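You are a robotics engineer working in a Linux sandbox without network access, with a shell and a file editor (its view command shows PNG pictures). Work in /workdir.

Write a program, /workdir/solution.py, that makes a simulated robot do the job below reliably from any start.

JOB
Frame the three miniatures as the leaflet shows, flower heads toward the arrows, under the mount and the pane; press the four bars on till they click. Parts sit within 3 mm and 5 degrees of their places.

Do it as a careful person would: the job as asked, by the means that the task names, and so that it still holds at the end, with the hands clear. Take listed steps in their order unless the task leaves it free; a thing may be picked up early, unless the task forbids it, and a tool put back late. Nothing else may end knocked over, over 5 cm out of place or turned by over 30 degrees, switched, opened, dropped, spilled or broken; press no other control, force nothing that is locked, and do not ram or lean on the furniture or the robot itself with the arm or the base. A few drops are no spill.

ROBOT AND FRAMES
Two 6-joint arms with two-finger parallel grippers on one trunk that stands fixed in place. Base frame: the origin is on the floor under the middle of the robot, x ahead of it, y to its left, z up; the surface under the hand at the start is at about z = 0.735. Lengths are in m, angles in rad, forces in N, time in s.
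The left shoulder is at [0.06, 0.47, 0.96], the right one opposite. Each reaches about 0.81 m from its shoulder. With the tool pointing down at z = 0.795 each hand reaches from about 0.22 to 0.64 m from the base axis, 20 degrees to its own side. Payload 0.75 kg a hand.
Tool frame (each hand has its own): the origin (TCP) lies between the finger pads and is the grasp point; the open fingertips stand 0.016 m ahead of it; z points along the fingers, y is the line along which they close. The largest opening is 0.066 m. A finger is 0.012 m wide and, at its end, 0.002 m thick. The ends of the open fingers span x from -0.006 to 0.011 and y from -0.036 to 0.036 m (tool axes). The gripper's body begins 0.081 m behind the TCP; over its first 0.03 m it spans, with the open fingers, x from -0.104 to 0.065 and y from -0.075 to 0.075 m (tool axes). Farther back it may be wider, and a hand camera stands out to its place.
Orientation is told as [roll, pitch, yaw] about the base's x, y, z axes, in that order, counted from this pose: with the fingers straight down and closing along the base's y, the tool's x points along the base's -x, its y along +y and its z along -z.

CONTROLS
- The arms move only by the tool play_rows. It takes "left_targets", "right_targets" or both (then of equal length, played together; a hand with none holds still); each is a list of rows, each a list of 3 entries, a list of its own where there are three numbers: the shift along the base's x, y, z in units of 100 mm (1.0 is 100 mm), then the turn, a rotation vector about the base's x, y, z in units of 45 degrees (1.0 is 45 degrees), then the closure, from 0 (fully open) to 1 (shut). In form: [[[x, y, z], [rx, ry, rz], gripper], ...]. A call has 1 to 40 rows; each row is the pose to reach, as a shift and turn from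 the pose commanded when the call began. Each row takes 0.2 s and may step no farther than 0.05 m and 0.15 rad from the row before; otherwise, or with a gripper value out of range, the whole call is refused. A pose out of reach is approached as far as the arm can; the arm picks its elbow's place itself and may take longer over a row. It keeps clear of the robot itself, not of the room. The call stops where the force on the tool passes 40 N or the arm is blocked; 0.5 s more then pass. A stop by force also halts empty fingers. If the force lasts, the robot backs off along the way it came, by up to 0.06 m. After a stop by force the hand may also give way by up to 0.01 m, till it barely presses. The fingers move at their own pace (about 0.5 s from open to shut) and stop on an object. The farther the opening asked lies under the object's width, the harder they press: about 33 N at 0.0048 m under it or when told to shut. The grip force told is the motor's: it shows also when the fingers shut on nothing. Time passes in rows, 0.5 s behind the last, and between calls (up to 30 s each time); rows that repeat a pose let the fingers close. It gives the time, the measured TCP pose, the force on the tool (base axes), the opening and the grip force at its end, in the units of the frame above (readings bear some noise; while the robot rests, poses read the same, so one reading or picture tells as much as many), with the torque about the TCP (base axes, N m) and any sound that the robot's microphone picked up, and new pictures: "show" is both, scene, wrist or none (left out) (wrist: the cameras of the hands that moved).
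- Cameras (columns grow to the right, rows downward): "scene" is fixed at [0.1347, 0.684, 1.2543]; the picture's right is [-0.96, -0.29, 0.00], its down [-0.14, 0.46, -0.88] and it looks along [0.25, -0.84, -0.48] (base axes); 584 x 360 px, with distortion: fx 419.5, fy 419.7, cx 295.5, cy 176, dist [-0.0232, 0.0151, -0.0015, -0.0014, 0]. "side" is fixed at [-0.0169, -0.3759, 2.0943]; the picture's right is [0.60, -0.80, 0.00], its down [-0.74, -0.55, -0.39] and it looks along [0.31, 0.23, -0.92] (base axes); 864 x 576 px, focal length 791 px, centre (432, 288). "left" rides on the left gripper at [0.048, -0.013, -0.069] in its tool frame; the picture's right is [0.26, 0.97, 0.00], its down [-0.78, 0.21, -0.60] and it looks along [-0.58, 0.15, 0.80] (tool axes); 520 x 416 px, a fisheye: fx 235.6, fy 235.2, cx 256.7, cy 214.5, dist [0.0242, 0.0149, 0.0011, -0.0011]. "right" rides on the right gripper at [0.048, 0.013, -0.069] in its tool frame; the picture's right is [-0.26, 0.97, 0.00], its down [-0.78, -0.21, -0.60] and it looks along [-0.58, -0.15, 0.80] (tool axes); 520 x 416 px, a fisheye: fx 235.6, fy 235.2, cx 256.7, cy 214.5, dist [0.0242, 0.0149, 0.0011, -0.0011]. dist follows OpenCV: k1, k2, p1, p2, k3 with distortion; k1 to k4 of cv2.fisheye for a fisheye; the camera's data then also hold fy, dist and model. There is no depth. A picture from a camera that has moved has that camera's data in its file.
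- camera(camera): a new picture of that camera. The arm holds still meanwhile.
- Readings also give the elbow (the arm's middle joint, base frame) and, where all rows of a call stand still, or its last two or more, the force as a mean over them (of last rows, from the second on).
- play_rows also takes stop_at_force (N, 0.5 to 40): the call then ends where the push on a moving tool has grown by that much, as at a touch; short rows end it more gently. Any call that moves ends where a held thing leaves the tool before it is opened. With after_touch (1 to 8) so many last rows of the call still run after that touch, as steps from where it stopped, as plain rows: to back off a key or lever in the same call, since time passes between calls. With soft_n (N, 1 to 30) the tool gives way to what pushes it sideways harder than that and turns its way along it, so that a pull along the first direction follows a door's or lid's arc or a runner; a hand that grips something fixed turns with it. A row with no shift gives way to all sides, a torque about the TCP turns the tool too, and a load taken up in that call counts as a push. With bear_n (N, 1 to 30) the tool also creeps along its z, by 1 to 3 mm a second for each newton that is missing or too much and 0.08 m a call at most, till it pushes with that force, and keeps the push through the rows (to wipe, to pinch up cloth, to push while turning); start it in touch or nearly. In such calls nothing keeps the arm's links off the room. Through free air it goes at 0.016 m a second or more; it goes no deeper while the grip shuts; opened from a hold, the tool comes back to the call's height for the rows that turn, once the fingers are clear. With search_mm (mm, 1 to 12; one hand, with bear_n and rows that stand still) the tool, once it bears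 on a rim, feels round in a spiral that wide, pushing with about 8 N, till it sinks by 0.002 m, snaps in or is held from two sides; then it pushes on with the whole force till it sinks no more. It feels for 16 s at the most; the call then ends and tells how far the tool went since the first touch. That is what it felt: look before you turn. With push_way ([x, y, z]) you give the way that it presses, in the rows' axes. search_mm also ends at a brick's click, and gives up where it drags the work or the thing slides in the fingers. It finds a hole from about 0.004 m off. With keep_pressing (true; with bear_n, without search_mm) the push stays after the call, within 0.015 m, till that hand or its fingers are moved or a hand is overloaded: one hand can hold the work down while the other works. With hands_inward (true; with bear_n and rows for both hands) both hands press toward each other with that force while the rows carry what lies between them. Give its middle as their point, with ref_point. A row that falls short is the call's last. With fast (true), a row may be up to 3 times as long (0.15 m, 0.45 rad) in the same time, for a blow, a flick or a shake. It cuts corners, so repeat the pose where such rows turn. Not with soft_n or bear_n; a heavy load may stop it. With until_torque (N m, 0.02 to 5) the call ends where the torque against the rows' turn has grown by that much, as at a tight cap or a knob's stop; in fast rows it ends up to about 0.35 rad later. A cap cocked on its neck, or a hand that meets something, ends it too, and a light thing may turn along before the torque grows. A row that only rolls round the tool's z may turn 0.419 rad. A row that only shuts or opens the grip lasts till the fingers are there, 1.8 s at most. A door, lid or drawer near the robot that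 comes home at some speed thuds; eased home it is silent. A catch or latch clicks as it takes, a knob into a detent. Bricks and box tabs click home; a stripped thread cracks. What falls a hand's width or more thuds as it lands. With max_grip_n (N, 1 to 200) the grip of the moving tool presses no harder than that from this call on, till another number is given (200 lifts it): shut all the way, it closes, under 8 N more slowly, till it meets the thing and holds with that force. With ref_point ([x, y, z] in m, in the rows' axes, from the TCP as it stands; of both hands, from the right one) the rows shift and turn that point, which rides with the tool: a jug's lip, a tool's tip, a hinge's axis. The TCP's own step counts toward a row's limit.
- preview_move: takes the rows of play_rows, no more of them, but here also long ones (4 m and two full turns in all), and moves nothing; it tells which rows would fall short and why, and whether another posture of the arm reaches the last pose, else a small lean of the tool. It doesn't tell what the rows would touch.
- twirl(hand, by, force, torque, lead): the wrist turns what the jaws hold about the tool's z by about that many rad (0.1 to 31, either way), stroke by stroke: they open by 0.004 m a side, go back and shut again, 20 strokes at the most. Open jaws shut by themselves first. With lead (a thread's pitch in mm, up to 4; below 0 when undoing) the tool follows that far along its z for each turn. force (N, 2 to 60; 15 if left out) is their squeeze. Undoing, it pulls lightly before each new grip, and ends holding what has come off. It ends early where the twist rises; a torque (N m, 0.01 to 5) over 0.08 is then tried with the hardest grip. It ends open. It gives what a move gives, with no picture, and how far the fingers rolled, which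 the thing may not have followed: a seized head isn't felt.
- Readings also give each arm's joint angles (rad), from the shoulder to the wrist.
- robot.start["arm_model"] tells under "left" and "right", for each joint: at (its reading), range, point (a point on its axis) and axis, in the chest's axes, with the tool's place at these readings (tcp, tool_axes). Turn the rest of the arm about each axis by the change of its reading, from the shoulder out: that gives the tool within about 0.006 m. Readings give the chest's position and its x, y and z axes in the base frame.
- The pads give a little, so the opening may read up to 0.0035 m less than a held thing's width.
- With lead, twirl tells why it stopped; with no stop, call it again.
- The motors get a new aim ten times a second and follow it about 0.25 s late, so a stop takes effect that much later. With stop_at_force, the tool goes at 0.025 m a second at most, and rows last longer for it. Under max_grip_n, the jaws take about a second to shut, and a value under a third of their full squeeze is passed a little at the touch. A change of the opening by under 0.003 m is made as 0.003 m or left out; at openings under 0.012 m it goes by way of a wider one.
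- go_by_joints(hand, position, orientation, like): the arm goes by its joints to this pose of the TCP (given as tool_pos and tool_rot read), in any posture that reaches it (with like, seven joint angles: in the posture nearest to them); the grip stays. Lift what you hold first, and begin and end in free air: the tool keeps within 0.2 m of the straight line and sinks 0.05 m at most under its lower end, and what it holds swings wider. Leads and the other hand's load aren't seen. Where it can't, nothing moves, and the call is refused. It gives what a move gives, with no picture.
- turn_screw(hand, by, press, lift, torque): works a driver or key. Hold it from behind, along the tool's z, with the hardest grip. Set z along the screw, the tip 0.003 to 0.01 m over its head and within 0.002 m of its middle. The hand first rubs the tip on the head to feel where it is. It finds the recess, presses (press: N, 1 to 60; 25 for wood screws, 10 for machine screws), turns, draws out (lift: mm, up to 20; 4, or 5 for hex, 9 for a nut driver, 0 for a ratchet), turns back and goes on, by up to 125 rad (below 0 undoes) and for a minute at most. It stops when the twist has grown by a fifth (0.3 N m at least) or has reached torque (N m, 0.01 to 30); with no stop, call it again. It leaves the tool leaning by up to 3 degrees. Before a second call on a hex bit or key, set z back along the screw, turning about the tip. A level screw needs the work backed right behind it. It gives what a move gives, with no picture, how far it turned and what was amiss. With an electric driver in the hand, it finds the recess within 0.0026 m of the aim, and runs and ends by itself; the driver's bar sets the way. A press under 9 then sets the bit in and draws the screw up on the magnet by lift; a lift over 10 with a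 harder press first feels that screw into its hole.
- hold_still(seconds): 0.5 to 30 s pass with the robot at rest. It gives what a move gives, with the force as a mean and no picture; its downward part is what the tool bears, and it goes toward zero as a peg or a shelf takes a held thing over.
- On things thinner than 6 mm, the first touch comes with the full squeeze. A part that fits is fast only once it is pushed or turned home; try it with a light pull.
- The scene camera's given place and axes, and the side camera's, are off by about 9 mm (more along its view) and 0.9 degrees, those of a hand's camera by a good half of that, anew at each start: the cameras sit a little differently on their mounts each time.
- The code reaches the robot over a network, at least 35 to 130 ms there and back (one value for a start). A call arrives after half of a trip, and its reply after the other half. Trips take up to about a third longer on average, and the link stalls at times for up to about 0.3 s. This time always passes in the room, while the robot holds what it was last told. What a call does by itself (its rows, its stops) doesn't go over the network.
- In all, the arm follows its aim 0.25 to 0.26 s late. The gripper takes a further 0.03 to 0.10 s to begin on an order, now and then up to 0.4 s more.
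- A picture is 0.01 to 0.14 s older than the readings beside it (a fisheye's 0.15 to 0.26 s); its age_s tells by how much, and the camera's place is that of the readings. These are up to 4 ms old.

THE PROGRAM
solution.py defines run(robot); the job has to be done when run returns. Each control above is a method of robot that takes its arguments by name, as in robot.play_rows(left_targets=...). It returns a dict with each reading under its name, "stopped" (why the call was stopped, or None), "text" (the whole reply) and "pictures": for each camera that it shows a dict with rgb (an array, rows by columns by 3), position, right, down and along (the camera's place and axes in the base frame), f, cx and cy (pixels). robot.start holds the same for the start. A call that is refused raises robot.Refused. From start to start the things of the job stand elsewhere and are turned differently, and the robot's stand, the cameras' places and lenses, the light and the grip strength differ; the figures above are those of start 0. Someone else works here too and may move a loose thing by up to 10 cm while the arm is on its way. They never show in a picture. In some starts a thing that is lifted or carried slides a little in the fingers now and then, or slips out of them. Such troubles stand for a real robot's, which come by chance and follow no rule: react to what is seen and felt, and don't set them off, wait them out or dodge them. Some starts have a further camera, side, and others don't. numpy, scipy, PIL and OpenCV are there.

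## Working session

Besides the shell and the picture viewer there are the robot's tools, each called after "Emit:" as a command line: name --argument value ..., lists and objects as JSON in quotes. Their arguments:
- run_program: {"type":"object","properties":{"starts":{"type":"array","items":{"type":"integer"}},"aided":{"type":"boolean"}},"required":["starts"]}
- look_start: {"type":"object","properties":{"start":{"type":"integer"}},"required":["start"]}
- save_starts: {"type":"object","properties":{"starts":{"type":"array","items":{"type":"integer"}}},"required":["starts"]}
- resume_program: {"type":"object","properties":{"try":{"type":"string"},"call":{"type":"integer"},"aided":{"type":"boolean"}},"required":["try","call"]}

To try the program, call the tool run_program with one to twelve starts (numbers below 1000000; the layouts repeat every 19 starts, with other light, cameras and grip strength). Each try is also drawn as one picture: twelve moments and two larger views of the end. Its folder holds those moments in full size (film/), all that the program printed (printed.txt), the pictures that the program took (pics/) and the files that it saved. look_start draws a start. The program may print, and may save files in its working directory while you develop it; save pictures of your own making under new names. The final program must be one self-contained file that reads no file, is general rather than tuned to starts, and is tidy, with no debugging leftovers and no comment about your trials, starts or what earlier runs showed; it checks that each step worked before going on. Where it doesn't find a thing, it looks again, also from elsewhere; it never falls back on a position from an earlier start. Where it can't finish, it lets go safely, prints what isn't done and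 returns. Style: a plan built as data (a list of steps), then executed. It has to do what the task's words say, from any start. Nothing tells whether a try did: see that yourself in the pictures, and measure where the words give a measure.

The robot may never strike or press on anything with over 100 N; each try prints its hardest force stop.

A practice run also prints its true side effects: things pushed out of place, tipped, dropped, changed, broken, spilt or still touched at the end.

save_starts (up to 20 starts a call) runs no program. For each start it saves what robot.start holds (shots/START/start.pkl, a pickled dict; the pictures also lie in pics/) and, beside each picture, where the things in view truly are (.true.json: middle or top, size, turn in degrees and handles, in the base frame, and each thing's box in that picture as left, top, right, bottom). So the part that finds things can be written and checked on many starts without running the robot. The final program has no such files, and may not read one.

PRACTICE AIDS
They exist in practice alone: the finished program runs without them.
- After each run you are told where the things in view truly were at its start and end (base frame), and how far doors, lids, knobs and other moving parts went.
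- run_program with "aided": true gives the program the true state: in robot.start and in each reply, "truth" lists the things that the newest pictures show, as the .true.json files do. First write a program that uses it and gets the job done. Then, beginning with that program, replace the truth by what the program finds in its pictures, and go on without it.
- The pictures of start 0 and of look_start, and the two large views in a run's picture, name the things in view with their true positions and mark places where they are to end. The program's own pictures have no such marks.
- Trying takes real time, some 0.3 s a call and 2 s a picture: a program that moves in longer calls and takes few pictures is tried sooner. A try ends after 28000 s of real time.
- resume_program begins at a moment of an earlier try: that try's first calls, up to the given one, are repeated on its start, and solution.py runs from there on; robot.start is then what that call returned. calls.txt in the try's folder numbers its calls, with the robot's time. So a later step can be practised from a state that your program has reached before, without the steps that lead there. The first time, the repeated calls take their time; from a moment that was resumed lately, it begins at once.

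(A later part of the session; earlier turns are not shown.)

```bash
cd /workdir; cat src/b_shapes.py src/c_track.py
```

```text
# ---------------------------------------------------------------- shapes of the things

BRIGHT = unit([1, 1, 1])
DARK = -BRIGHT
WOODEN = unit([1, 0.2, -1])
GREENER = unit([-1, 0.95, 0])
TINTED = unit([-1, 0.7, 0.3])
GOLDEN = unit([1, 0.8, -0.6])
UNSEEN = np.zeros(3)
PANE_TINT = np.array([-0.18, -0.1, -0.08], np.float32)
FLOWER_HUES = {"pink": unit([0.4, -0.45, 0.05]), "purple": unit([-0.1, -0.2, 0.3]), "yellow": unit([0.6, 0.3, -0.9])}


class Shape:
    """Edge samples and solid boxes of a rigid thing. Built in mm, kept in m.

    Each sample lies on the rim of a face. It has the colour step onto that face for the case that
    the rim is an outline, and for the case that the wall below the rim is in sight. `firm` is the
    size of a clear step, in the logarithm of the colours, and the steps are kept divided by it.
    """

    def __init__(self, firm=0.3, glassy=False, plain=False):
        self.samples, self.boxes = [], []
        self.firm, self.glassy, self.plain = firm, glassy, plain

    def edge(self, start, end, outward, outline, crease=None, drop=0.0, step=3.0, face=Z_AXIS):
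        start, end = np.array(start, float), np.array(end, float)
        length = norm(end - start)
        trim = min(1.5, length / 4)
        count = max(1, round((length - 2 * trim) / step))
        crease = outline if crease is None else crease
        along = (end - start) / length
        for at in trim + (np.arange(count) + 0.5) * (length - 2 * trim) / count:
            self.samples.append(np.r_[(start + at * along) * MM, along, outward, face, outline / self.firm,
                                      crease / self.firm, drop * MM, length / count * MM])

    def rim(self, u0, u1, v0, v1, z, outline, crease=None, drop=0.0, step=3.0, hole=False, sides="uUvV"):
        """The chosen sides of a level rectangle, or of a rectangular hole."""
        lines = {"u": ((u0, v0), (u0, v1), -X_AXIS), "U": ((u1, v0), (u1, v1), X_AXIS),
                 "v": ((u0, v0), (u1, v0), -Y_AXIS), "V": ((u0, v1), (u1, v1), Y_AXIS)}
        for side in sides:
            start, end, outward = lines[side]
            self.edge((*start, z), (*end, z), -outward if hole else outward, outline, crease, drop, step)

    def box(self, u0, u1, v0, v1, z0, z1):
        self.boxes.append(np.array([[u0, v0, z0], [u1, v1, z1]]) * MM)

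    def done(self):
        self.samples = np.array(self.samples).reshape(-1, 20)
        self.points, self.along, self.outward, self.face, self.outline, self.crease = (
            self.samples[:, k:k + 3] for k in range(0, 18, 3))
        self.drop, self.spacing = self.samples[:, 18], self.samples[:, 19]
        self.boxes = np.array(self.boxes).reshape(-1, 2, 3)
        self.size = np.abs(self.points).max(0, initial=0)
        self.corners = self.size * np.array(list(itertools.product((-1, 1), (-1, 1), (0,))))
        extents = np.vstack([self.points, *self.boxes])
        self.hull = np.array(list(itertools.product(*zip(extents.min(0), extents.max(0)))))
        return self

    def topped(self, other, at):
        """This shape with another one lying squarely on it: less the edges that are then covered."""
        upper = other.samples.copy()
        upper[:, :12] = (upper[:, :12].reshape(-1, 3) @ at[:3, :3].T).reshape(-1, 12)
        upper[:, :3] += at[:3, 3]
        boxes = np.sort(carry(at, other.boxes), 1)
        beyond = np.maximum(boxes[:, 0] - self.points[:, None], self.points[:, None] - boxes[:, 1])[..., :2]
        covered = (beyond < MM).all(2).any(1) & (self.points[:, 2] < boxes[:, 1, 2].max() - MM)
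        shape = Shape()
        shape.samples, shape.boxes = np.vstack([self.samples[~covered], upper]), np.vstack([self.boxes, boxes])
        return shape.done()

    def likeness(self, rise, contrast):
        """How well colour steps agree with those of edges: about 1 where they do."""
        if self.glassy:
            off = rise - PANE_TINT
            return 1.4 * np.exp(-(off * off) @ np.full(3, 1 / 0.13 ** 2, np.float32)) * contrast.any(-1)
        contrast = contrast.astype(np.float32)
        return np.tanh(rise @ contrast if contrast.ndim == 1 else (rise * contrast).sum(1))

    def distance(self, points):
        """How far each point lies outside the boxes."""
        beyond = np.maximum(self.boxes[:, 0] - points[:, None], points[:, None] - self.boxes[:, 1])
        return (norm(np.maximum(beyond, 0), axis=2) + np.minimum(beyond.max(2), 0)).min(1, initial=1.0)

    def hides(self, eye, points, grow):
        """Which points lie behind the boxes (grown by a margin), seen from the eye."""
        way = points - eye
        way = np.where(np.abs(way) < 1e-9, 1e-9, way)[:, None]
        low, high = (self.boxes[:, 0] - grow - eye) / way, (self.boxes[:, 1] + grow - eye) / way
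        enter, leave = np.minimum(low, high).max(2), np.maximum(low, high).min(2)
        return ((enter < leave) & (enter < 1) & (leave > 0)).any(1)


def frame_shape(length=112.35, width=47.15, wall=25.0, floor=13.8, spacer=19.4, rebate_u=96.0, rebate_v=31.0,
                pitch=60.0, notch=13.2, pocket=21.9, label=19.9, label_z=14.0, arrow=12.35, base=1.7, tip=16.05):
    """The frame: u runs to the right, v toward the arrows' tips, z up from the table."""
    shape = Shape(firm=0.8)
    shape.box(-length, length, -width, width, 0, floor)
    middles = (-pitch, 0, pitch)
    cuts = [-length] + [middle + side * notch for middle in middles for side in (-1, 1)] + [length]
    for side, outer, inner in ((-1, "v", "V"), (1, "V", "v")):
        v0, v1 = sorted((side * rebate_v, side * width))
        for u0, u1 in zip(cuts[::2], cuts[1::2]):
            shape.box(u0, u1, v0, v1, floor, wall)
            shape.rim(u0, u1, v0, v1, wall, DARK, BRIGHT, wall, sides=outer)
            shape.rim(max(u0, -rebate_u), min(u1, rebate_u), v0, v1, wall, DARK, BRIGHT, wall - spacer, sides=inner)
            shape.rim(u0, u1, v0, v1, wall, UNSEEN, BRIGHT, wall - floor,
                      sides="u" * (u0 > -length) + "U" * (u1 < length))
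        v0, v1 = sorted((side * pocket, side * rebate_v))
        for middle in middles:
            shape.rim(middle - notch, middle + notch, -width, width, floor, DARK, BRIGHT, floor, sides=outer)
            for way, free in ((-1, "U"), (1, "u")):
                u0, u1 = sorted((middle + way * notch, middle + way * pocket))
                shape.box(u0, u1, v0, v1, floor, spacer)
                shape.rim(u0, u1, v0, v1, spacer, BRIGHT, BRIGHT, spacer - floor, sides=free)
                shape.rim(u0, u1, v0, v1, spacer, UNSEEN, BRIGHT, spacer - floor, sides=inner)
    for side, outer, inner in ((-1, "u", "U"), (1, "U", "u")):
        u0, u1 = sorted((side * rebate_u, side * length))
        shape.box(u0, u1, -rebate_v, rebate_v, floor, wall)
        shape.rim(u0, u1, -width, width, wall, DARK, BRIGHT, wall, sides=outer)
        shape.rim(u0, u1, -rebate_v, rebate_v, wall, DARK, BRIGHT, wall - spacer, sides=inner)
    cuts = [-rebate_u] + [middle + side * pocket for middle in middles for side in (-1, 1)] + [rebate_u]
    for u0, u1 in zip(cuts[::2], cuts[1::2]):
        shape.box(u0, u1, -rebate_v, rebate_v, floor, spacer)
        shape.rim(u0, u1, -pocket, pocket, spacer, UNSEEN, BRIGHT, spacer - floor,
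                  sides="u" * (u0 > -rebate_u) + "U" * (u1 < rebate_u))
    for middle in middles:
        shape.rim(middle - label, middle + label, -label, label, label_z, BRIGHT)
        corners = np.array([(middle - arrow, base, label_z), (middle + arrow, base, label_z), (middle, tip, label_z)])
        for start, end in zip(corners, np.roll(corners, -1, 0)):
            shape.edge(start, end, unit(np.cross(end - start, Z_AXIS)), DARK, step=2)
    for u, v in itertools.product((-1, 1), repeat=2):
        for pin_u, pin_v in ((85 * u, 37 * v), (102 * u, 15 * v)):
            shape.box(pin_u - 3, pin_u + 3, pin_v - 3, pin_v + 3, wall, wall + 6)
    return shape.done()


def table_shape():
    shape = Shape(plain=True)
    shape.box(0, 1000, -1000, 1000, -20, 0)
    return shape.done()


def trunk_shape():
    """The robot's own platform and the columns of its arms, in the base frame."""
    shape = Shape(plain=True)
    shape.box(0, 176, -800, 800, 0, 817)
    for side in (-470, 470):
        shape.box(0, 167, side - 112, side + 112, 0, 1100)
    return shape.done()


def board_shape(u=140.0, v=125.0, top=6.0, stands=False):
    """A board, bare or with the stands for the miniatures (toward -v) and the rails for the sheets."""
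    shape = Shape(firm=0.25, plain=True)
    shape.box(-u, u, -v, v, 0, top)
    shape.rim(-u, u, -v, v, top, WOODEN, WOODEN, top, step=6)
    if stands:
        for middle in (-80, 0, 80):
            shape.box(middle - 12, middle + 12, -98, -72, top, 11)
        for rail_u, rail_v in itertools.product((-60, 60), (0, 90)):
            shape.box(rail_u - 3, rail_u + 3, rail_v - 25, rail_v + 25, top, 14)
    return shape.done()


MINIATURE_STANDS = [flat(u * MM, -85 * MM, 11 * MM, yaw) for u in (-80, 0, 80) for yaw in np.arange(8) * 45 * DEG]
SHEET_STANDS = [flat(u * MM, v * MM, z * MM, yaw) for v, z, shift in ((-85, 11, 40), (0, 14, 25), (90, 14, 25))
                for u in (-shift, 0, shift) for yaw in (0, np.pi)]
DRAWN_WINDOWS = np.array([(u, 66.5, 0) for u in (125.5, 151.5, 177.5)]) * MM


def leaflet_shape(u=210.0, v=305.0):
    """The leaflet's sheet with its drawing from above: u runs to the right and v up from the middle of its foot."""
    shape = Shape()
    shape.box(-u, u, 0, v, -60, 0)
    shape.rim(-u, u, 2, v / 2, 0, BRIGHT, step=6, sides="uUv")
    shape.rim(105.6, 197, 46.8, 86.2, 0, DARK)
    return shape.done()


def miniature_shape(half=21.0, top=6.0):
    shape = Shape()
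    shape.box(-half, half, -half, half, 0, top)
    shape.rim(-half, half, -half, half, top, BRIGHT, BRIGHT, step=1.5)
    return shape.done()


def mount_shape(inlaid=False, u=95.0, v=30.0, top=2.0, window=19.0, pitch=60.0):
    """The mount before any ground, or inlaid, when its windows show the white miniatures."""
    shape = Shape(firm=0.4 if inlaid else 0.2)
    if not inlaid:
        shape.rim(-u, u, -v, v, top, GREENER, BRIGHT, top)
    for middle in (-pitch, 0, pitch):
        for rim in ((top, DARK, UNSEEN), (0, UNSEEN, DARK)) if inlaid else ((top, GREENER, BRIGHT, top),):
            shape.rim(middle - window, middle + window, -window, window, *rim, hole=True, step=2)
    cuts = [-u] + [middle + side * window for middle in (-pitch, 0, pitch) for side in (-1, 1)]
    for u0, u1 in zip(cuts[::2], cuts[1::2] + [u]):
        shape.box(u0, u1, -window, window, 0, top)
    shape.box(-u, u, -v, -window, 0, top)
    shape.box(-u, u, window, v, 0, top)
    return shape.done()


def pane_shape(u=95.0, v=30.0, top=2.0):
    shape = Shape(glassy=True)
    shape.box(-u, u, -v, v, 0, top)
    shape.rim(-u, u, -v, v, top, TINTED, UNSEEN, step=2)
    shape.rim(-u, u, -v, v, 0, UNSEEN, TINTED, step=2)
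    return shape.done()


def bar_shape(u, inlaid=False, v=10.2, body=12.6, top=13.2, gold=6.4):
    """A bar before any ground, or on the frame, where only its gilt strip stands out."""
    shape, step = Shape(firm=0.55), 3 if u > 50 else 2
    shape.box(-u, u, -v, v, 0, body)
    shape.rim(-u, u, -gold, gold, top, GOLDEN, sides="vV", step=step)
    shape.rim(-u, u, -gold, gold, top, GOLDEN, sides="uU", step=1.5)
    if not inlaid:
        shape.rim(-u, u, -v, v, 0, UNSEEN, DARK, sides="vV", step=step)
        shape.rim(-u, u, -v, v, 0, UNSEEN, DARK, sides="uU", step=1.5)
        shape.rim(-u, u, -v, v, body, DARK, BRIGHT, body, sides="vV", step=step)
    return shape.done()


FINGERTIPS = np.array([3.8, 0.0, 16.0]) * MM
FINGER_SOLIDS = [np.array(corners) * MM for corners in (
    [(8.9, 0.2, 16), (-1.3, 0, 16), (18.4, 25.7, -36), (18.4, 5.2, -36), (-37.6, 10, -84), (-37.6, 28, -84)],
    [(x, y, z) for x, z in ((26.7, -45.2), (21.3, -39.9), (14, -39.9), (26.7, -52.7), (-37.6, -84)) for y in (8.2, 28)],
    [(x, y, z) for x, z in ((18, -49), (26, -81), (-37, -81)) for y in (12, 28)])]
PALM_SOLID = np.array(list(itertools.product((-60, 40), (-75, 75), (-78.3, -120)))) * MM


def fingers_shape(opening):
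    """The outlines of both fingers as the hand's camera sees them, in the tool's frame."""
    shape = Shape()
    facing = unit([0.5, 0, -0.8])
    for side in (-1, 1):
        near, far, back, belly = (np.array([x, side * (opening / MM / 2 + y), z]) for x, y, z in (
            (8.9, 0.2, 16), (-1.3, 0, 16), (14.9, 16.3, -16.8), (-19.8, 5.1, -35)))
        shape.edge(near, back, unit([0.3, side, 0.4]), DARK, step=1.7, face=facing)
        shape.edge(far, belly, unit([-0.3, -side, 0]), DARK, step=1.7, face=facing)
        shape.edge(near, far, -side * Y_AXIS, DARK, step=1.5, face=facing)
    return shape.done()


def gripper_points(opening):
    """Points on the fingers, then points on the camera, the gripper's body and the wrist (tool's frame)."""
    fingers = [(x, side * (opening / MM / 2 + y), 16 - up)
               for up in (0, 3, 6, 9, 12, 16, 22, 30, 40, 52) for side in (-1, 1)
               for x in np.linspace(-1.3 - 0.36 * up, 8.9 + 0.18 * up, 3) for y in (0.1 * up, 2 + 0.46 * up)]
    body = [*itertools.product((30, 68), (-33, 0, 33), (-55, -81)),
            *itertools.product((-104, -50, 0, 65), (-75, -25, 25, 75), (-81,)),
            *itertools.product((-104, 65), (-75, 75), (-130,)), *itertools.product((-50, 50), (-50, 50), (-230,))]
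    return np.array(fingers) * MM, np.array(body) * MM
# ---------------------------------------------------------------- fitting shapes to a hand camera's picture

@dataclass
class Fit:
    """A shape's pose in the camera, what the picture tells about it, and how much of it was found.

    `share` is the part of the edges in sight that was found, `crosswise` that of those across its length.
    """
    pose: np.ndarray
    information: np.ndarray
    found: int
    share: float
    crosswise: float
    error: float

    @property
    def merit(self):
        return self.found * self.share * (1.5 - self.error)

    def offset(self, other):
        """About how many pixels the edges of the shape at another pose lie from the fitted ones."""
        step = six_of(inv(other) @ self.pose)
        return np.sqrt(step @ self.information @ step / max(self.found, 1))


def camera_pose(picture):
    return pose(picture["position"], squared_up(np.array([picture["right"], picture["down"], picture["along"]]).T))


class Lens:
    """A hand's fisheye camera: its projection and its place in the tool's frame."""

    def __init__(self, picture, tool):
        self.focal = np.array([picture["f"], picture.get("fy", picture["f"])])
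        self.centre = np.array([picture["cx"], picture["cy"]])
        self.bend = np.r_[np.asarray(picture["dist"])[3::-1], 1.0]
        self.nominal = self.mount = inv(tool) @ camera_pose(picture)
        height, width = picture["rgb"].shape[:2]
        grid = np.stack(np.meshgrid(np.arange(width), np.arange(height)), -1)
        radius = norm(grid - self.centre, axis=2)
        lit = cv2.blur(picture["rgb"].max(2), (5, 5)) > 20
        self.circle = radius < np.percentile(radius[lit], 99.9) - 5
        self.circle[:2] = self.circle[-2:] = self.circle[:, :2] = self.circle[:, -2:] = False
        self.all_rays = self.rays(grid).astype(np.float32)
        self.masks = {}

    def project(self, points):
        off_axis = np.hypot(points[..., 0], points[..., 1])
        angle = np.arctan2(off_axis, points[..., 2])
        scale = angle * np.polyval(self.bend, angle ** 2) / np.maximum(off_axis, 1e-12)
        return points[..., :2] * scale[..., None] * self.focal + self.centre

    def rays(self, pixels):
        bent = (np.asarray(pixels, float) - self.centre) / self.focal
        angle = length = norm(bent, axis=-1, keepdims=True)
        for _ in range(6):
            angle = length / np.polyval(self.bend, angle ** 2)
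        return np.concatenate([unit(bent) * np.sin(angle), np.cos(angle)], -1)

    def calibrate(self, rgb, opening):
        """Finds where the camera truly sits from the fingers' outlines. Tells whether they were found."""
        tool = inv(self.nominal)
        fit = View(self, rgb).fit(fingers_shape(opening), tool, spread([4, 4, 9], 0.4, self.nominal), least=6)
        if fit.share > 0.7:
            self.mount, self.masks = inv(fit.pose), {}
        return fit.share > 0.7

    def covered(self, corners, margin):
        """The pixels behind the convex hull of some points, given in the camera's frame."""
        planes = ConvexHull(np.vstack([np.zeros(3), unit(corners)])).equations
        planes = planes[np.abs(planes[:, 3]) < 1e-9, :3].astype(np.float32)
        inside = np.full(self.circle.shape, len(planes) > 0)
        for plane in planes:
            inside &= self.all_rays @ plane < margin / self.focal[0]
        return inside

    def beside_fingers(self, opening):
        key = round(opening / (0.4 * MM))
        if key not in self.masks:
            solids = [(solid + Y_AXIS * key * 0.2 * MM) * [1, side, 1] for solid in FINGER_SOLIDS for side in (-1, 1)]
            hidden = [self.covered(carry(inv(self.mount), solid), 3) for solid in solids + [PALM_SOLID]]
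            self.masks[key] = self.circle & ~np.any(hidden, 0)
        return self.masks[key]


class View:
    """One picture of a hand camera. With an opening given, the fingers are masked."""

    def __init__(self, lens, rgb, opening=None):
        self.lens, self.project = lens, lens.project
        self.rgb = rgb.astype(np.float32)
        self.clear = lens.circle if opening is None else lens.beside_fingers(opening)
        self.logs = np.log(cv2.GaussianBlur(self.rgb, (0, 0), 0.8) + 10)
        self.slopes = None

    def shows(self, pixels):
        height, width = self.clear.shape
        at = np.rint(pixels).astype(int)
        return self.clear[at[..., 1].clip(0, height - 1), at[..., 0].clip(0, width - 1)]

    def colours(self, pixels):
        pixels = pixels.astype(np.float32)
        return cv2.remap(self.rgb, pixels, None, cv2.INTER_CUBIC, borderMode=cv2.BORDER_REPLICATE)

    def logs_at(self, pixels):
        return cv2.remap(self.logs, pixels.astype(np.float32), None, cv2.INTER_LINEAR, borderMode=cv2.BORDER_REPLICATE)

    def rates(self, at, points):
        """Pixels of the points of a thing at the pose `at`, and their rates with its small motions."""
        seen = carry(at, points)
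        pixels = self.project(seen)
        by_shift = np.stack([self.project(seen + 1e-5 * axis) - pixels for axis in at[:3, :3].T], -1) / 1e-5
        return pixels, np.concatenate([by_shift, np.cross(points[:, None], by_shift)], -1)

    def edges(self, shape, at, hiders):
        """The samples in sight: indices, pixels, normals onto their faces, colour steps and weights.

        The faint edges of glass count only where the ground behind them is plain.
        """
        eye = inv(at)[:3, 3]
        to_eye = eye - shape.points
        walled = (to_eye * shape.outward).sum(1) > 0
        contrast = np.where(walled[:, None], shape.crease, shape.outline)
        pixels, rates = self.rates(at, shape.points)
        tangent, outward, down = ((rates[..., :3] @ way[..., None])[..., 0]
                                  for way in (shape.along, shape.outward, -shape.face))
        normal = unit(tangent[:, ::-1] * [1, -1])
        normal *= -np.sign((normal * outward).sum(1, keepdims=True))
        wall = np.abs((down * normal).sum(1)) * shape.drop
        keep = contrast.any(1) & self.shows(pixels) & ((unit(to_eye) * shape.face).sum(1) > 0.1)
        keep &= ~(walled & (wall > 0.4) & (wall < 2.0))
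        index = np.flatnonzero(keep)
        index = index[~shape.hides(eye, shape.points[index] + 0.1 * MM * unit(to_eye[index]), -0.02 * MM)]
        for other, other_at in hiders:
            into = inv(other_at) @ at
            spots, margin = shape.points[index], 0.8 * MM
            if shape.glassy:
                spots, margin = spots + 5 * (spots - eye), 3 * MM
            hidden = partial(other.hides, carry(into, eye), carry(into, spots))
            index = index[~hidden(margin) | (other.plain and hidden(-2.5 * MM))]
        weight = np.minimum(1, norm(tangent[index], axis=1) * shape.spacing[index] / 4)
        return index, pixels[index], normal[index], contrast[index], weight

    def steps(self, pixels, normal, contrast, reach, least):
        """Offsets and strengths of the three best colour steps across each sample."""
        across = np.arange(-reach - 2, reach + 2.01, 0.5)
        line = pixels[:, None] + normal[:, None] * across[:, None]
        beside = 1.2 * (normal[:, ::-1] * [1, -1])[:, None]
        colour = sum(self.colours(line + side * beside) for side in (-1, 0, 1)) / 3
        colour = colour ** 2 / (2 * colour.mean(1, keepdims=True) + 10)
        rise = 2 * gaussian_filter1d((colour * unit(contrast)[:, None]).sum(2), 1.2, axis=1, order=1, mode="nearest")
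        before, here, after = rise[:, 3:-5], rise[:, 4:-4], rise[:, 5:-3]
        peak = (here > before) & (here >= after) & (here > least) & self.shows(line[:, 4:-4])
        offset = across[4:-4] + 0.25 * (before - after) / np.minimum(before - 2 * here + after, -1e-6)
        best = np.argsort(-(here * peak), 1)[:, :3]
        return np.take_along_axis(offset, best, 1), np.take_along_axis(here * peak, best, 1)

    def refine(self, shape, at, expected, doubt, hiders=(), reaches=(5, 3, 2), least=3.0):
        """Moves the shape onto the edges near it, weighed against where it was expected."""
        prior = inv(doubt)
        for reach in reaches:
            index, pixels, normal, contrast, weight = self.edges(shape, at, hiders)
            if len(index) < 8:
                return Fit(at, np.zeros((6, 6)), 0, 0.0, 0.0, 9.0)
            offsets, strength = self.steps(pixels, normal, contrast, reach, least)
            trust = np.minimum(strength / (4 * least), 1) * np.sqrt(strength / (strength[:, :1] + 1e-6))
            for scale in reach * np.array([0.6, 0.4, 0.3, 0.25]):
                now, rates = self.rates(at, shape.points[index])
                rows = (normal[:, None] @ rates)[:, 0]
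                misses = offsets - ((now - pixels) * normal).sum(1, keepdims=True)
                votes = trust / (1 + (misses / scale) ** 2) ** 2
                miss = np.take_along_axis(misses, votes.argmax(1)[:, None], 1)[:, 0]
                pull = rows.T * (weight * votes.max(1)) / (0.6 + scale / 2) ** 2
                information = pull @ rows
                step = np.linalg.solve(information + prior, pull @ miss - prior @ six_of(inv(expected) @ at))
                at = at @ motion(step)
        good = (np.abs(miss) < 1) & (votes.max(1) > 0.02)
        error = float(np.sqrt(np.mean(miss[good] ** 2))) if good.any() else 9.0
        found, across = weight[good].sum(), weight * (np.abs(shape.along[index, 0]) < 0.5)
        return Fit(at, information, int(found), found / weight.sum(), (across[good].sum() + 3) / (across.sum() + 3), error)

    def guesses(self, shape, at, doubt, hiders, least, count=5):
        """The poses within the doubt that match the picture's coarse edges best."""
        index, pixels, normal, contrast, _ = self.edges(shape, at, hiders)
        if len(index) < 8:
            return []
        some = np.unique(np.linspace(0, len(index) - 1, 160).astype(int))
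        pixels, normal, contrast = pixels[some], normal[some], contrast[some]
        rates = self.rates(at, shape.points[index[some]])[1]
        root = np.linalg.cholesky(doubt)
        _, sizes, ways = np.linalg.svd((rates @ root).reshape(-1, 6), full_matrices=False)
        sizes /= np.sqrt(len(some))
        if sizes[0] < 1.5:
            return []
        if self.slopes is None:
            soft = cv2.GaussianBlur(self.rgb, (0, 0), 1.5)
            self.slopes = np.concatenate(np.gradient(soft, axis=(1, 0)), 2) * self.clear[..., None]
        trials = int(np.clip(3 * np.prod(np.maximum(1, 1.5 * sizes)), 200, 12000))
        draws = 1.25 * np.random.default_rng(0).standard_normal((trials, 6)) * (sizes > 1.2)
        moves = draws @ ways @ root.T
        spots = np.rint(pixels + np.einsum("nij,mj->mni", rates, moves)).astype(int)
        height, width = self.clear.shape
        wanted = (normal[:, :, None] * unit(contrast)[:, None]).reshape(-1, 6).astype(np.float32)
        slopes = self.slopes[spots[..., 1].clip(0, height - 1), spots[..., 0].clip(0, width - 1)]
        score = np.tanh(np.einsum("mnk,nk->mn", slopes, wanted) / (2.5 * least)).mean(1) - 0.004 * (draws ** 2).sum(1)
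        chosen = []
        for k in np.argsort(-score)[:60]:
            if all(norm((draws[k] - draws[j]) * sizes) > 4 for j in chosen):
                chosen.append(k)
        return [at @ motion(moves[k]) for k in chosen[:count]]

    def fit(self, shape, expected, doubt, hiders=(), least=3.0, start=None):
        """The best fit of a shape that is expected at a pose in the camera, with a covariance."""
        if start is None:
            starts = [expected] + self.guesses(shape, expected, doubt, hiders, least)
            fits = [self.refine(shape, at, expected, doubt, hiders, least=least) for at in starts]
            start = max(fits, key=lambda fit: fit.merit).pose
        return self.refine(shape, start, expected, doubt, hiders, (2, 2), least)

    def likenesses(self, shape, at, hiders):
        """The samples in sight, and how well the picture agrees with each."""
        index, pixels, normal, contrast, _ = self.edges(shape, at, hiders)
        if not len(index):
            return index, np.zeros(0)
        inner, outer = self.logs_at(np.stack([pixels + 2.5 * normal, pixels - 2.5 * normal]))
        return index, shape.likeness(inner - outer, contrast)

    def sides(self, shape, at, hiders):
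        """How well the picture agrees with the edges that face -u, +u, -v and +v, and with all of them."""
        index, likeness = self.likenesses(shape, at, hiders)
        groups = [likeness[shape.outward[index] @ way > 0.9] for way in (-X_AXIS, X_AXIS, -Y_AXIS, Y_AXIS)]
        return np.array([np.median(group) if len(group) > 3 else 0.0 for group in groups + [likeness]])

    def ends(self, shape, at, axis):
        """Just short of both ends of a shape, and just past them: 1 if its edges show, -1 if not, 0 if out of sight."""
        verdicts = []
        for shift, way in itertools.product((0, 22 * MM), (-axis, axis)):
            index, likeness = self.likenesses(shape, at @ pose(shift * way), ())
            last = (shape.points[index] @ way + 18 * MM > shape.size @ axis) & (np.abs(shape.along[index] @ way) > 0.5)
            verdicts.append(0 if last.sum() < 3 else 1 if np.median(likeness[last]) > 0.45 else -1)
        return verdicts[:2], verdicts[2:]

    def ink(self, at, half):
        """Points on a white square, and the hues printed there."""
        side = np.linspace(-half, half, 21)
        points = np.stack(np.meshgrid(side, side, [0.0]), -1)[:, :, 0]
        logs = self.logs_at(self.project(carry(at, points))).reshape(-1, 3)
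        ink = logs - logs[logs.sum(1) >= np.percentile(logs.sum(1), 70)].mean(0)
        return points.reshape(-1, 3), ink - ink.mean(1, keepdims=True)

    def scan(self, shape, camera, rest, yaws, low, high, count=6):
        """The poses that match best, of a shape that lies in some place and turn on a part of the table."""
        step = np.clip(shape.size[:2].max() / 10, 2.5 * MM, 4 * MM)
        cells = np.ceil((high - low) / step / 8).astype(int)
        coarse, fine = (np.stack(np.meshgrid(*(start + (np.arange(n * split) + 0.5) * step * 8 / split
                                               for start, n in zip(low, cells)), [0.0]), -1)[:, :, 0]
                        for split in (1, 8))
        logs = np.where(self.clear[..., None], self.logs, np.nan)
        into, to_eye = inv(camera), (camera[:3, 3] - fine).astype(np.float32)

        def chart(point):
            pixels = cv2.resize(self.project(carry(into, coarse + point)).astype(np.float32), tuple(cells * 8))
            return cv2.remap(logs, pixels, None, cv2.INTER_NEAREST, borderMode=cv2.BORDER_REPLICATE)

        some = np.unique(np.linspace(0, len(shape.points) - 1, 40).astype(int))
        scores = np.zeros((len(yaws), *fine.shape[:2]), np.float32)
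        for score, yaw in zip(scores, yaws):
            at = flat(0, 0, 0, yaw) @ rest
            for k, point, outward in zip(some, carry(at, shape.points[some]), shape.outward[some] @ at[:3, :3].T):
                rise = chart(point - 0.8 * step * outward) - chart(point + 0.8 * step * outward)
                likeness = shape.likeness(rise, shape.outline[k])
                if (shape.crease[k] != shape.outline[k]).any():
                    walled = to_eye @ outward.astype(np.float32) > point @ outward
                    likeness = np.where(walled, shape.likeness(rise, shape.crease[k]), likeness)
                score += cv2.patchNaNs(likeness.astype(np.float32), 0)
        best, poses = scores.max(0), []
        for _ in range(count):
            cell = np.unravel_index(best.argmax(), best.shape)
            poses.append(flat(*fine[cell], yaws[scores[:, cell[0], cell[1]].argmax()]) @ rest)
            best[norm(fine - fine[cell], axis=2) < 5 * step] = -np.inf
        return poses
```

```bash
cd /workdir; cat src/d_arm.py src/e_scene.py
```

```text
# ---------------------------------------------------------------- the arms

FULL_OPENING = 66 * MM
POINTING_DOWN = np.diag([-1.0, 1.0, -1.0])
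JOINTS = [0, 1, 3, 4, 5, 6]


def leaning_down(yaw, lean=0.0):
    """The tool's axes with the fingers down, turned about the vertical and leant about the closing line."""
    return turn(Z_AXIS * yaw) @ turn(Y_AXIS * lean) @ POINTING_DOWN


def heading(tool):
    return np.arctan2(-tool[0, 1], tool[1, 1])


class Chain:
    """An arm's kinematics, as its readings have them."""

    def __init__(self, start, side):
        model, chest = start["arm_model"][side], np.array(start["chest position"])
        self.home = np.array(model["at"])[JOINTS]
        self.pivots = np.array(model["point"])[JOINTS] + chest
        self.axes = unit(np.array(model["axis"])[JOINTS])
        self.ranges = np.array(model["range"])[JOINTS]
        self.tool = pose(model["tcp"] + chest, squared_up(np.array(model["tool_axes"]).T))
        self.shoulder, self.hand_length = self.pivots[1], norm(self.pivots[4] - self.tool[:3, 3])

    def wrist(self, tool):
        return tool[..., :3, 3] - self.hand_length * tool[..., :3, 2]

    def posture(self, tool):
        """Rough joint angles for a tool that points about down."""
        x, y, _ = self.wrist(tool) - self.shoulder
        bearing, way = np.arctan2(y, x), np.sign(self.axes[0, 2])
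        return np.array([way * bearing, 0.75, 1.45, 0, 0.95, way * wrapped(bearing - heading(tool))])

    def room(self, angles):
        """How far the joints stand from their nearest stop."""
        return np.minimum(angles - self.ranges[:, 0], self.ranges[:, 1] - angles).min()

    def forward(self, angles):
        """The tool's pose, and the rates of its place and turn (base axes) with the joints."""
        link, pivots, axes = np.eye(4), [], []
        for pivot, axis, angle in zip(self.pivots, self.axes, angles - self.home):
            pivots.append(carry(link, pivot))
            axes.append(link[:3, :3] @ axis)
            swing = turn(axis * angle)
            link = link @ pose(pivot - swing @ pivot, swing)
        tool = link @ self.tool
        return tool, np.vstack([np.cross(axes, tool[:3, 3] - pivots).T, np.transpose(axes)])

    def inverse(self, goal, angles):
        for _ in range(25):
            tool, rates = self.forward(angles)
            step = np.linalg.solve(rates.T @ rates + 1e-6 * np.eye(6), rates.T @ gap(tool, goal))
            angles = angles + step / max(1, np.abs(step).max() / 0.4)
            if np.abs(step).max() < 1e-4:
                break
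        return angles


class Arm:
    """Moves one arm in terms of its joints' readings, making up for their sag and friction.

    A joint trails its command by an amount that depends on the way it slides. A small Kalman filter
    learns the unknown offset of the commanded pose, each joint's sag and each joint's friction.
    """

    def __init__(self, robot, side):
        self.robot, self.side = robot, side
        self.chain = Chain(robot.start, side)
        self.take(robot.start)
        self.aim, self.closure, self.snaps = self.read, 0.0, 0
        self.trail = np.r_[0, 0, 8, 0, 0, 0, 0, -19, -6, 0, 0, 0, 2.8, 18, 7, 2.8, 3.5, 3.5] * 1e-3
        self.trail_doubt = np.diag((np.r_[2, 2, 3, 15, 15, 3, 1, 5, 4, 2, 3, 1, 1, 3, 2, 1, 1.5, 1] * 1e-3) ** 2)

    def take(self, reply):
        axes = Rotation.from_euler("xyz", reply[f"{self.side}_tool_rot"]).as_matrix() @ POINTING_DOWN
        self.read = pose(reply[f"{self.side}_tool_pos"], axes)
        self.angles = self.chain.inverse(self.read, np.array(reply[f"{self.side}_joint angles"])[JOINTS])
        self.opening = reply[f"{self.side}_grip_width"]
        self.reply = reply

    def trailing(self, angles, ways):
        """The map from the learnt values to how far the joints trail while they slide these ways."""
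        tool, rates = self.chain.forward(angles)
        offset = np.block([[np.eye(3), np.zeros((3, 3))], [np.zeros((3, 3)), tool[:3, :3]]])
        return np.hstack([-np.linalg.solve(rates, offset), np.eye(6), np.diag(ways)])

    def aim_for(self, angles, ways):
        return self.chain.forward(angles + self.trailing(angles, ways) @ self.trail)[0]

    def play(self, aims):
        """Commands the poses one after another, with rows between them. Tells whether all were played."""
        rows, last = [], self.aim
        for aim in aims:
            step = gap(last, aim)
            count = int(max(norm(step[:3]) / 0.045, norm(step[3:]) / 0.14)) + 1
            rows += [moved(last, step * k / count) for k in range(1, count + 1)]
            last = aim
        for first in range(0, len(rows), 40):
            batch = rows[first:first + 40]
            steps = [gap(self.aim, row) for row in batch]
            targets = [[list(step[:3] * 10), list(step[3:] / (45 * DEG)), self.closure] for step in steps]
            self.take(self.robot.play_rows(**{f"{self.side}_targets": targets}))
            self.aim = batch[-1]
            self.snaps += "snap" in self.reply["text"]
            if self.reply["stopped"] or "out of reach" in self.reply["text"]:
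                self.aim = self.aim_for(self.angles, np.zeros(6))
                self.trail_doubt[:6, :6] += spread(8, 1)
                return False
        return True

    def learn(self, before, ways):
        swing = np.abs(self.angles - before)
        self.trail_doubt[6:12, 6:12] += np.diag(0.001 ** 2 + (swing.max() * np.r_[2, 10, 10, 3, 5, 2] * 1e-3) ** 2)
        self.trail_doubt[12:, 12:] += np.diag((0.02 + 0.2 * swing.max()) ** 2 * self.trail[12:] ** 2)
        rows = self.trailing(self.angles, ways)
        surprise = self.chain.inverse(self.aim, self.angles) - self.angles - rows @ self.trail
        noise = np.where(np.abs(ways) > 0.9, 0.001 + 0.1 * np.minimum(swing, 0.02), 2 * self.trail[12:] + 0.003)
        gain = self.trail_doubt @ rows.T @ inv(rows @ self.trail_doubt @ rows.T + np.diag(noise ** 2))
        self.trail = self.trail + gain @ surprise
        self.trail_doubt = self.trail_doubt - gain @ rows @ self.trail_doubt

    def follow(self, path, free=True):
        """Runs through joint angles, a row each. In free air it learns from where it comes to rest."""
        before, aims = self.angles, []
        for last, angles in zip([before] + path[:-1], path):
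            ways = np.clip((angles - last) / 2e-4, -1, 1)
            aims.append(self.aim_for(angles, ways))
        arrived = self.play(aims + aims[-1:])
        if arrived and free:
            self.learn(before, ways)
        return arrived
# ---------------------------------------------------------------- what is known about the scene

TABLE = 0.735
TRUNK = trunk_shape()


@dataclass(eq=False)
class Thing:
    """A thing and its pose: in the base frame, or in the frame of the hand or thing that holds it.

    `rest` is its pose when it lies over the base's origin, `slack` how far its height and tilts may differ
    from that, and `turns` the yaws to look for. To be known in a picture, the share `whole` of its edges
    has to be in sight, and the share `sure` of these has to be found. To be followed, `enough` have to be.
    """
    name: str
    shape: Shape
    rest: np.ndarray = None
    slack: tuple = (0.3, 0.1, 0.1)
    turns: tuple = (-180, 0)
    whole: float = 0.8
    sure: float = 0.6
    enough: float = 0.55
    least: float = 3.0
    pose: np.ndarray = None
    holder: object = None
    slot: slice = None
    lost_at: np.ndarray = None

    def now(self):
        return self.holder.now() @ self.pose if self.holder else self.pose

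    def error_rates(self):
        return np.eye(6)

    @property
    def framed(self):
        return isinstance(self.holder, Thing) and not self.holder.shape.plain

    def lying(self, shift_mm, yaw_deg):
        """The covariance of the pose of the thing, lying about a place and a yaw."""
        height, roll, pitch = self.slack
        return spread([shift_mm, shift_mm, height], [roll, pitch, yaw_deg], inv(pose(axes=self.rest[:3, :3])))

    def recognised(self, view, fit, sides):
        """The thing's pose in the camera if it is what its shape was fitted to, otherwise None."""
        past = [view.ends(self.shape, fit.pose, axis)[1] for axis in (X_AXIS, Y_AXIS)]
        alike = (sides[:4] > 0.55).sum() >= 3 if self.shape.plain or self.shape.glassy else sides[4] > 0.72
        return fit.pose if alike and np.max(past) < 1 else None

    def confirmed(self, view, fit):
        """Whether the fit to a close picture bears out that the thing lies where it is thought to."""
        return fit.crosswise > 0.68


class Scene:
    """A Kalman filter over the things' poses and over the errors of the arms' readings."""

    def __init__(self):
        self.doubt = np.zeros((0, 0))
        self.things, self.hands = [], []

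    def enrol(self, doubt):
        self.doubt = block_diag(self.doubt, doubt)
        return slice(len(self.doubt) - len(doubt), len(self.doubt))

    def put(self, thing, at, doubt, holder=None):
        """Sets a thing's pose anew, whatever was known of it before."""
        if thing not in self.things:
            self.things.append(thing)
        thing.pose, thing.holder, thing.slot = at, holder, thing.slot or self.enrol(doubt)
        self.doubt[thing.slot] = self.doubt[:, thing.slot] = 0
        self.loosen(thing, doubt)

    def forget(self, thing):
        self.things = self.besides(thing)

    def loosen(self, thing, doubt):
        self.doubt[thing.slot, thing.slot] += doubt

    def sight(self, hand, thing):
        """A thing's pose in a hand's camera, and the rates of that pose with the filter's values."""
        rates = np.zeros((6, len(self.doubt)))
        at = thing.now()
        for body, sign in ((thing, 1), (hand, -1)):
            while body:
                rates[:, body.slot] += sign * adjoint(inv(at) @ body.now()) @ body.error_rates()
                body = body.holder
        return inv(hand.camera()) @ at, rates

    def knows(self, *things):
        return all(thing in self.things and (not isinstance(thing.holder, Thing) or self.knows(thing.holder))
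                   for thing in things)

    def besides(self, *things):
        return [other for other in self.things if other not in things]

    def hiders(self, hand, thing):
        into = inv(hand.camera())
        return [(other.shape, into @ other.now()) for other in self.besides(thing)
                if not other.shape.glassy and other.shape.plain <= thing.shape.glassy]

    def match(self, hand, view, thing, extra=0, start=None):
        """Fits a thing to a picture. Gives the fit, and a function that takes it into the filter."""
        expected, rates = self.sight(hand, thing)
        doubt = rates @ self.doubt @ rates.T + spread(0.15, 0.1) + extra
        fit = view.fit(thing.shape, expected, doubt, self.hiders(hand, thing), thing.least, start)

        def accept():
            self.loosen(thing, extra)
            gain = self.doubt @ rates.T @ inv(doubt)
            self.doubt -= gain @ (doubt - inv(inv(doubt) + fit.information)) @ gain.T
            self.doubt = (self.doubt + self.doubt.T) / 2
            self.correct(gain @ six_of(inv(expected) @ fit.pose))
        return fit, accept

    def correct(self, change):
        for thing in self.things:
            thing.pose = thing.pose @ motion(change[thing.slot])
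        for hand in self.hands:
            hand.errors += change[hand.slot]
            self.doubt[hand.slot, hand.slot][:6, :6] += np.eye(6) * (0.04 * norm(change[hand.slot][:6])) ** 2

    def track(self, hand, view, thing, leeway=None):
        """Takes a picture of a thing into the filter, with some leeway if that fits better. Gives the fit, if any.

        The pictures of a held thing are all alike, so they count only where they show a change.
        """
        fit, accept = self.match(hand, view, thing)
        if leeway is not None:
            wide, accept_wide = self.match(hand, view, thing, leeway)
            if wide.merit > 1.13 * fit.merit + 1:
                fit, accept = wide, accept_wide
        if fit.found < 10 or fit.share < thing.enough:
            return None
        if thing.holder is not hand:
            accept()
        elif fit.offset(self.sight(hand, thing)[0]) > 0.35:
            doubt = self.doubt[thing.slot, thing.slot].copy()
            accept()
            self.put(thing, thing.pose, doubt, hand)
        return fit

    def discover(self, hand, view, thing, low, high):
        """Searches a picture for a thing that lies somewhere on a part of the table. Tells whether it was found."""
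        camera, free, fits = hand.camera(), copy.copy(view), []
        for other in self.things:
            if thing not in (other, other.holder) and len(other.shape.points) and other.shape.plain <= thing.shape.plain:
                hull = carry(inv(camera) @ other.now(), other.shape.hull)
                free.clear = free.clear & ~view.lens.covered(hull, 4 * other.shape.plain)
        yaws = np.arange(*np.array(thing.turns) * DEG, min(8 * DEG, 4.5 * MM / thing.shape.size[0]))
        for at in free.scan(thing.shape, camera, thing.rest, yaws, low, high):
            self.put(thing, at, thing.lying(6, 4))
            fit = self.match(hand, view, thing)[0]
            whole = free.shows(view.project(carry(fit.pose, thing.shape.points))).mean()
            if whole > thing.whole and fit.share > thing.sure:
                fits.append((fit, view.sides(thing.shape, fit.pose, self.hiders(hand, thing))))
        for fit, sides in sorted(fits, key=lambda pair: -pair[0].merit):
            at = thing.recognised(view, fit, sides)
            if at is not None:
                seen = camera @ at
                self.put(thing, flat(*seen[:2, 3], 0, yaw_of(seen)) @ thing.rest, thing.lying(100, 30))
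                self.match(hand, view, thing, start=at)[1]()
                return True
        self.forget(thing)
        return False


class Hand:
    """An arm with its camera, and where its tool truly is.

    The errors of its readings are six joint offsets, a shift of the shoulder, and a small rest
    at the tool that changes as the arm moves.
    """
    REST = spread(0.6, 0.25)
    holder = None

    def __init__(self, robot, scene, side):
        self.robot, self.scene, self.side = robot, scene, side
        self.arm = Arm(robot, side)
        self.chain = self.arm.chain
        self.lens = Lens(robot.start["pictures"][side], self.arm.read)
        self.calibrated = self.lens.calibrate(robot.start["pictures"][side]["rgb"], self.arm.opening)
        self.errors = np.zeros(15)
        self.slot = scene.enrol(block_diag(np.diag((np.r_[20, 8, 8, 30, 35, 55, 3, 3, 3] * 1e-3) ** 2), self.REST))
        self.last_look, self.shunned = self.arm.read, []
        scene.hands.append(self)

    def now(self):
        tool = self.chain.forward(self.arm.angles + self.errors[:6])[0]
        return pose(self.errors[6:9]) @ tool @ motion(self.errors[9:])

    def camera(self):
        return self.now() @ self.lens.mount

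    def error_rates(self):
        tool, rates = self.chain.forward(self.arm.angles + self.errors[:6])
        return np.hstack([np.kron(np.eye(2), tool[:3, :3].T) @ np.hstack([rates, np.eye(6, 3)]), np.eye(6)])

    def angles_for(self, goal, near=None):
        near = self.arm.angles if near is None else near
        goal = pose(-self.errors[6:9]) @ goal @ inv(motion(self.errors[9:]))
        return self.chain.inverse(goal, near + self.errors[:6]) - self.errors[:6]

    def can_take(self, goal, opening):
        """Whether the tool can stand at this pose, with the joints clear of their stops and the hand of the trunk."""
        angles = self.angles_for(goal, self.chain.posture(goal))
        tool = pose(self.errors[6:9]) @ self.chain.forward(angles + self.errors[:6])[0]
        gripper = carry(self.chain.forward(angles)[0], np.vstack(gripper_points(opening)))
        return (norm(gap(tool, goal)[:3]) < 5 * MM and self.chain.room(angles) > 0.02 and angles[4] > 0.25
                and TRUNK.distance(gripper).min() > 6 * MM)

    def load(self):
        return next((thing for thing in self.scene.things if thing.holder is self), None)

    def bulk(self):
        """Points on the gripper and on what it holds, in the tool's frame."""
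        load = self.load()
        return np.vstack([*gripper_points(FULL_OPENING), *([carry(load.pose, load.shape.hull)] if load else [])])

    def picture(self):
        reply = self.robot.camera(camera=self.side)
        self.arm.snaps += "snap" in reply["text"]
        return self.view_of(reply["pictures"][self.side])

    def view_of(self, picture):
        step = gap(self.last_look, self.arm.read)
        kept = np.exp(-0.01 - norm(step[:3]) / 0.3 - norm(step[3:]) / 1.5)
        rest, doubt = slice(self.slot.stop - 6, self.slot.stop), self.scene.doubt
        self.errors[9:] *= kept
        doubt[rest] *= kept
        doubt[:, rest] *= kept
        doubt[rest, rest] += (1 - kept ** 2) * self.REST
        self.last_look = self.arm.read
        self.calibrated = self.calibrated or self.lens.calibrate(picture["rgb"], self.arm.opening)
        return View(self.lens, picture["rgb"], self.arm.opening)
```

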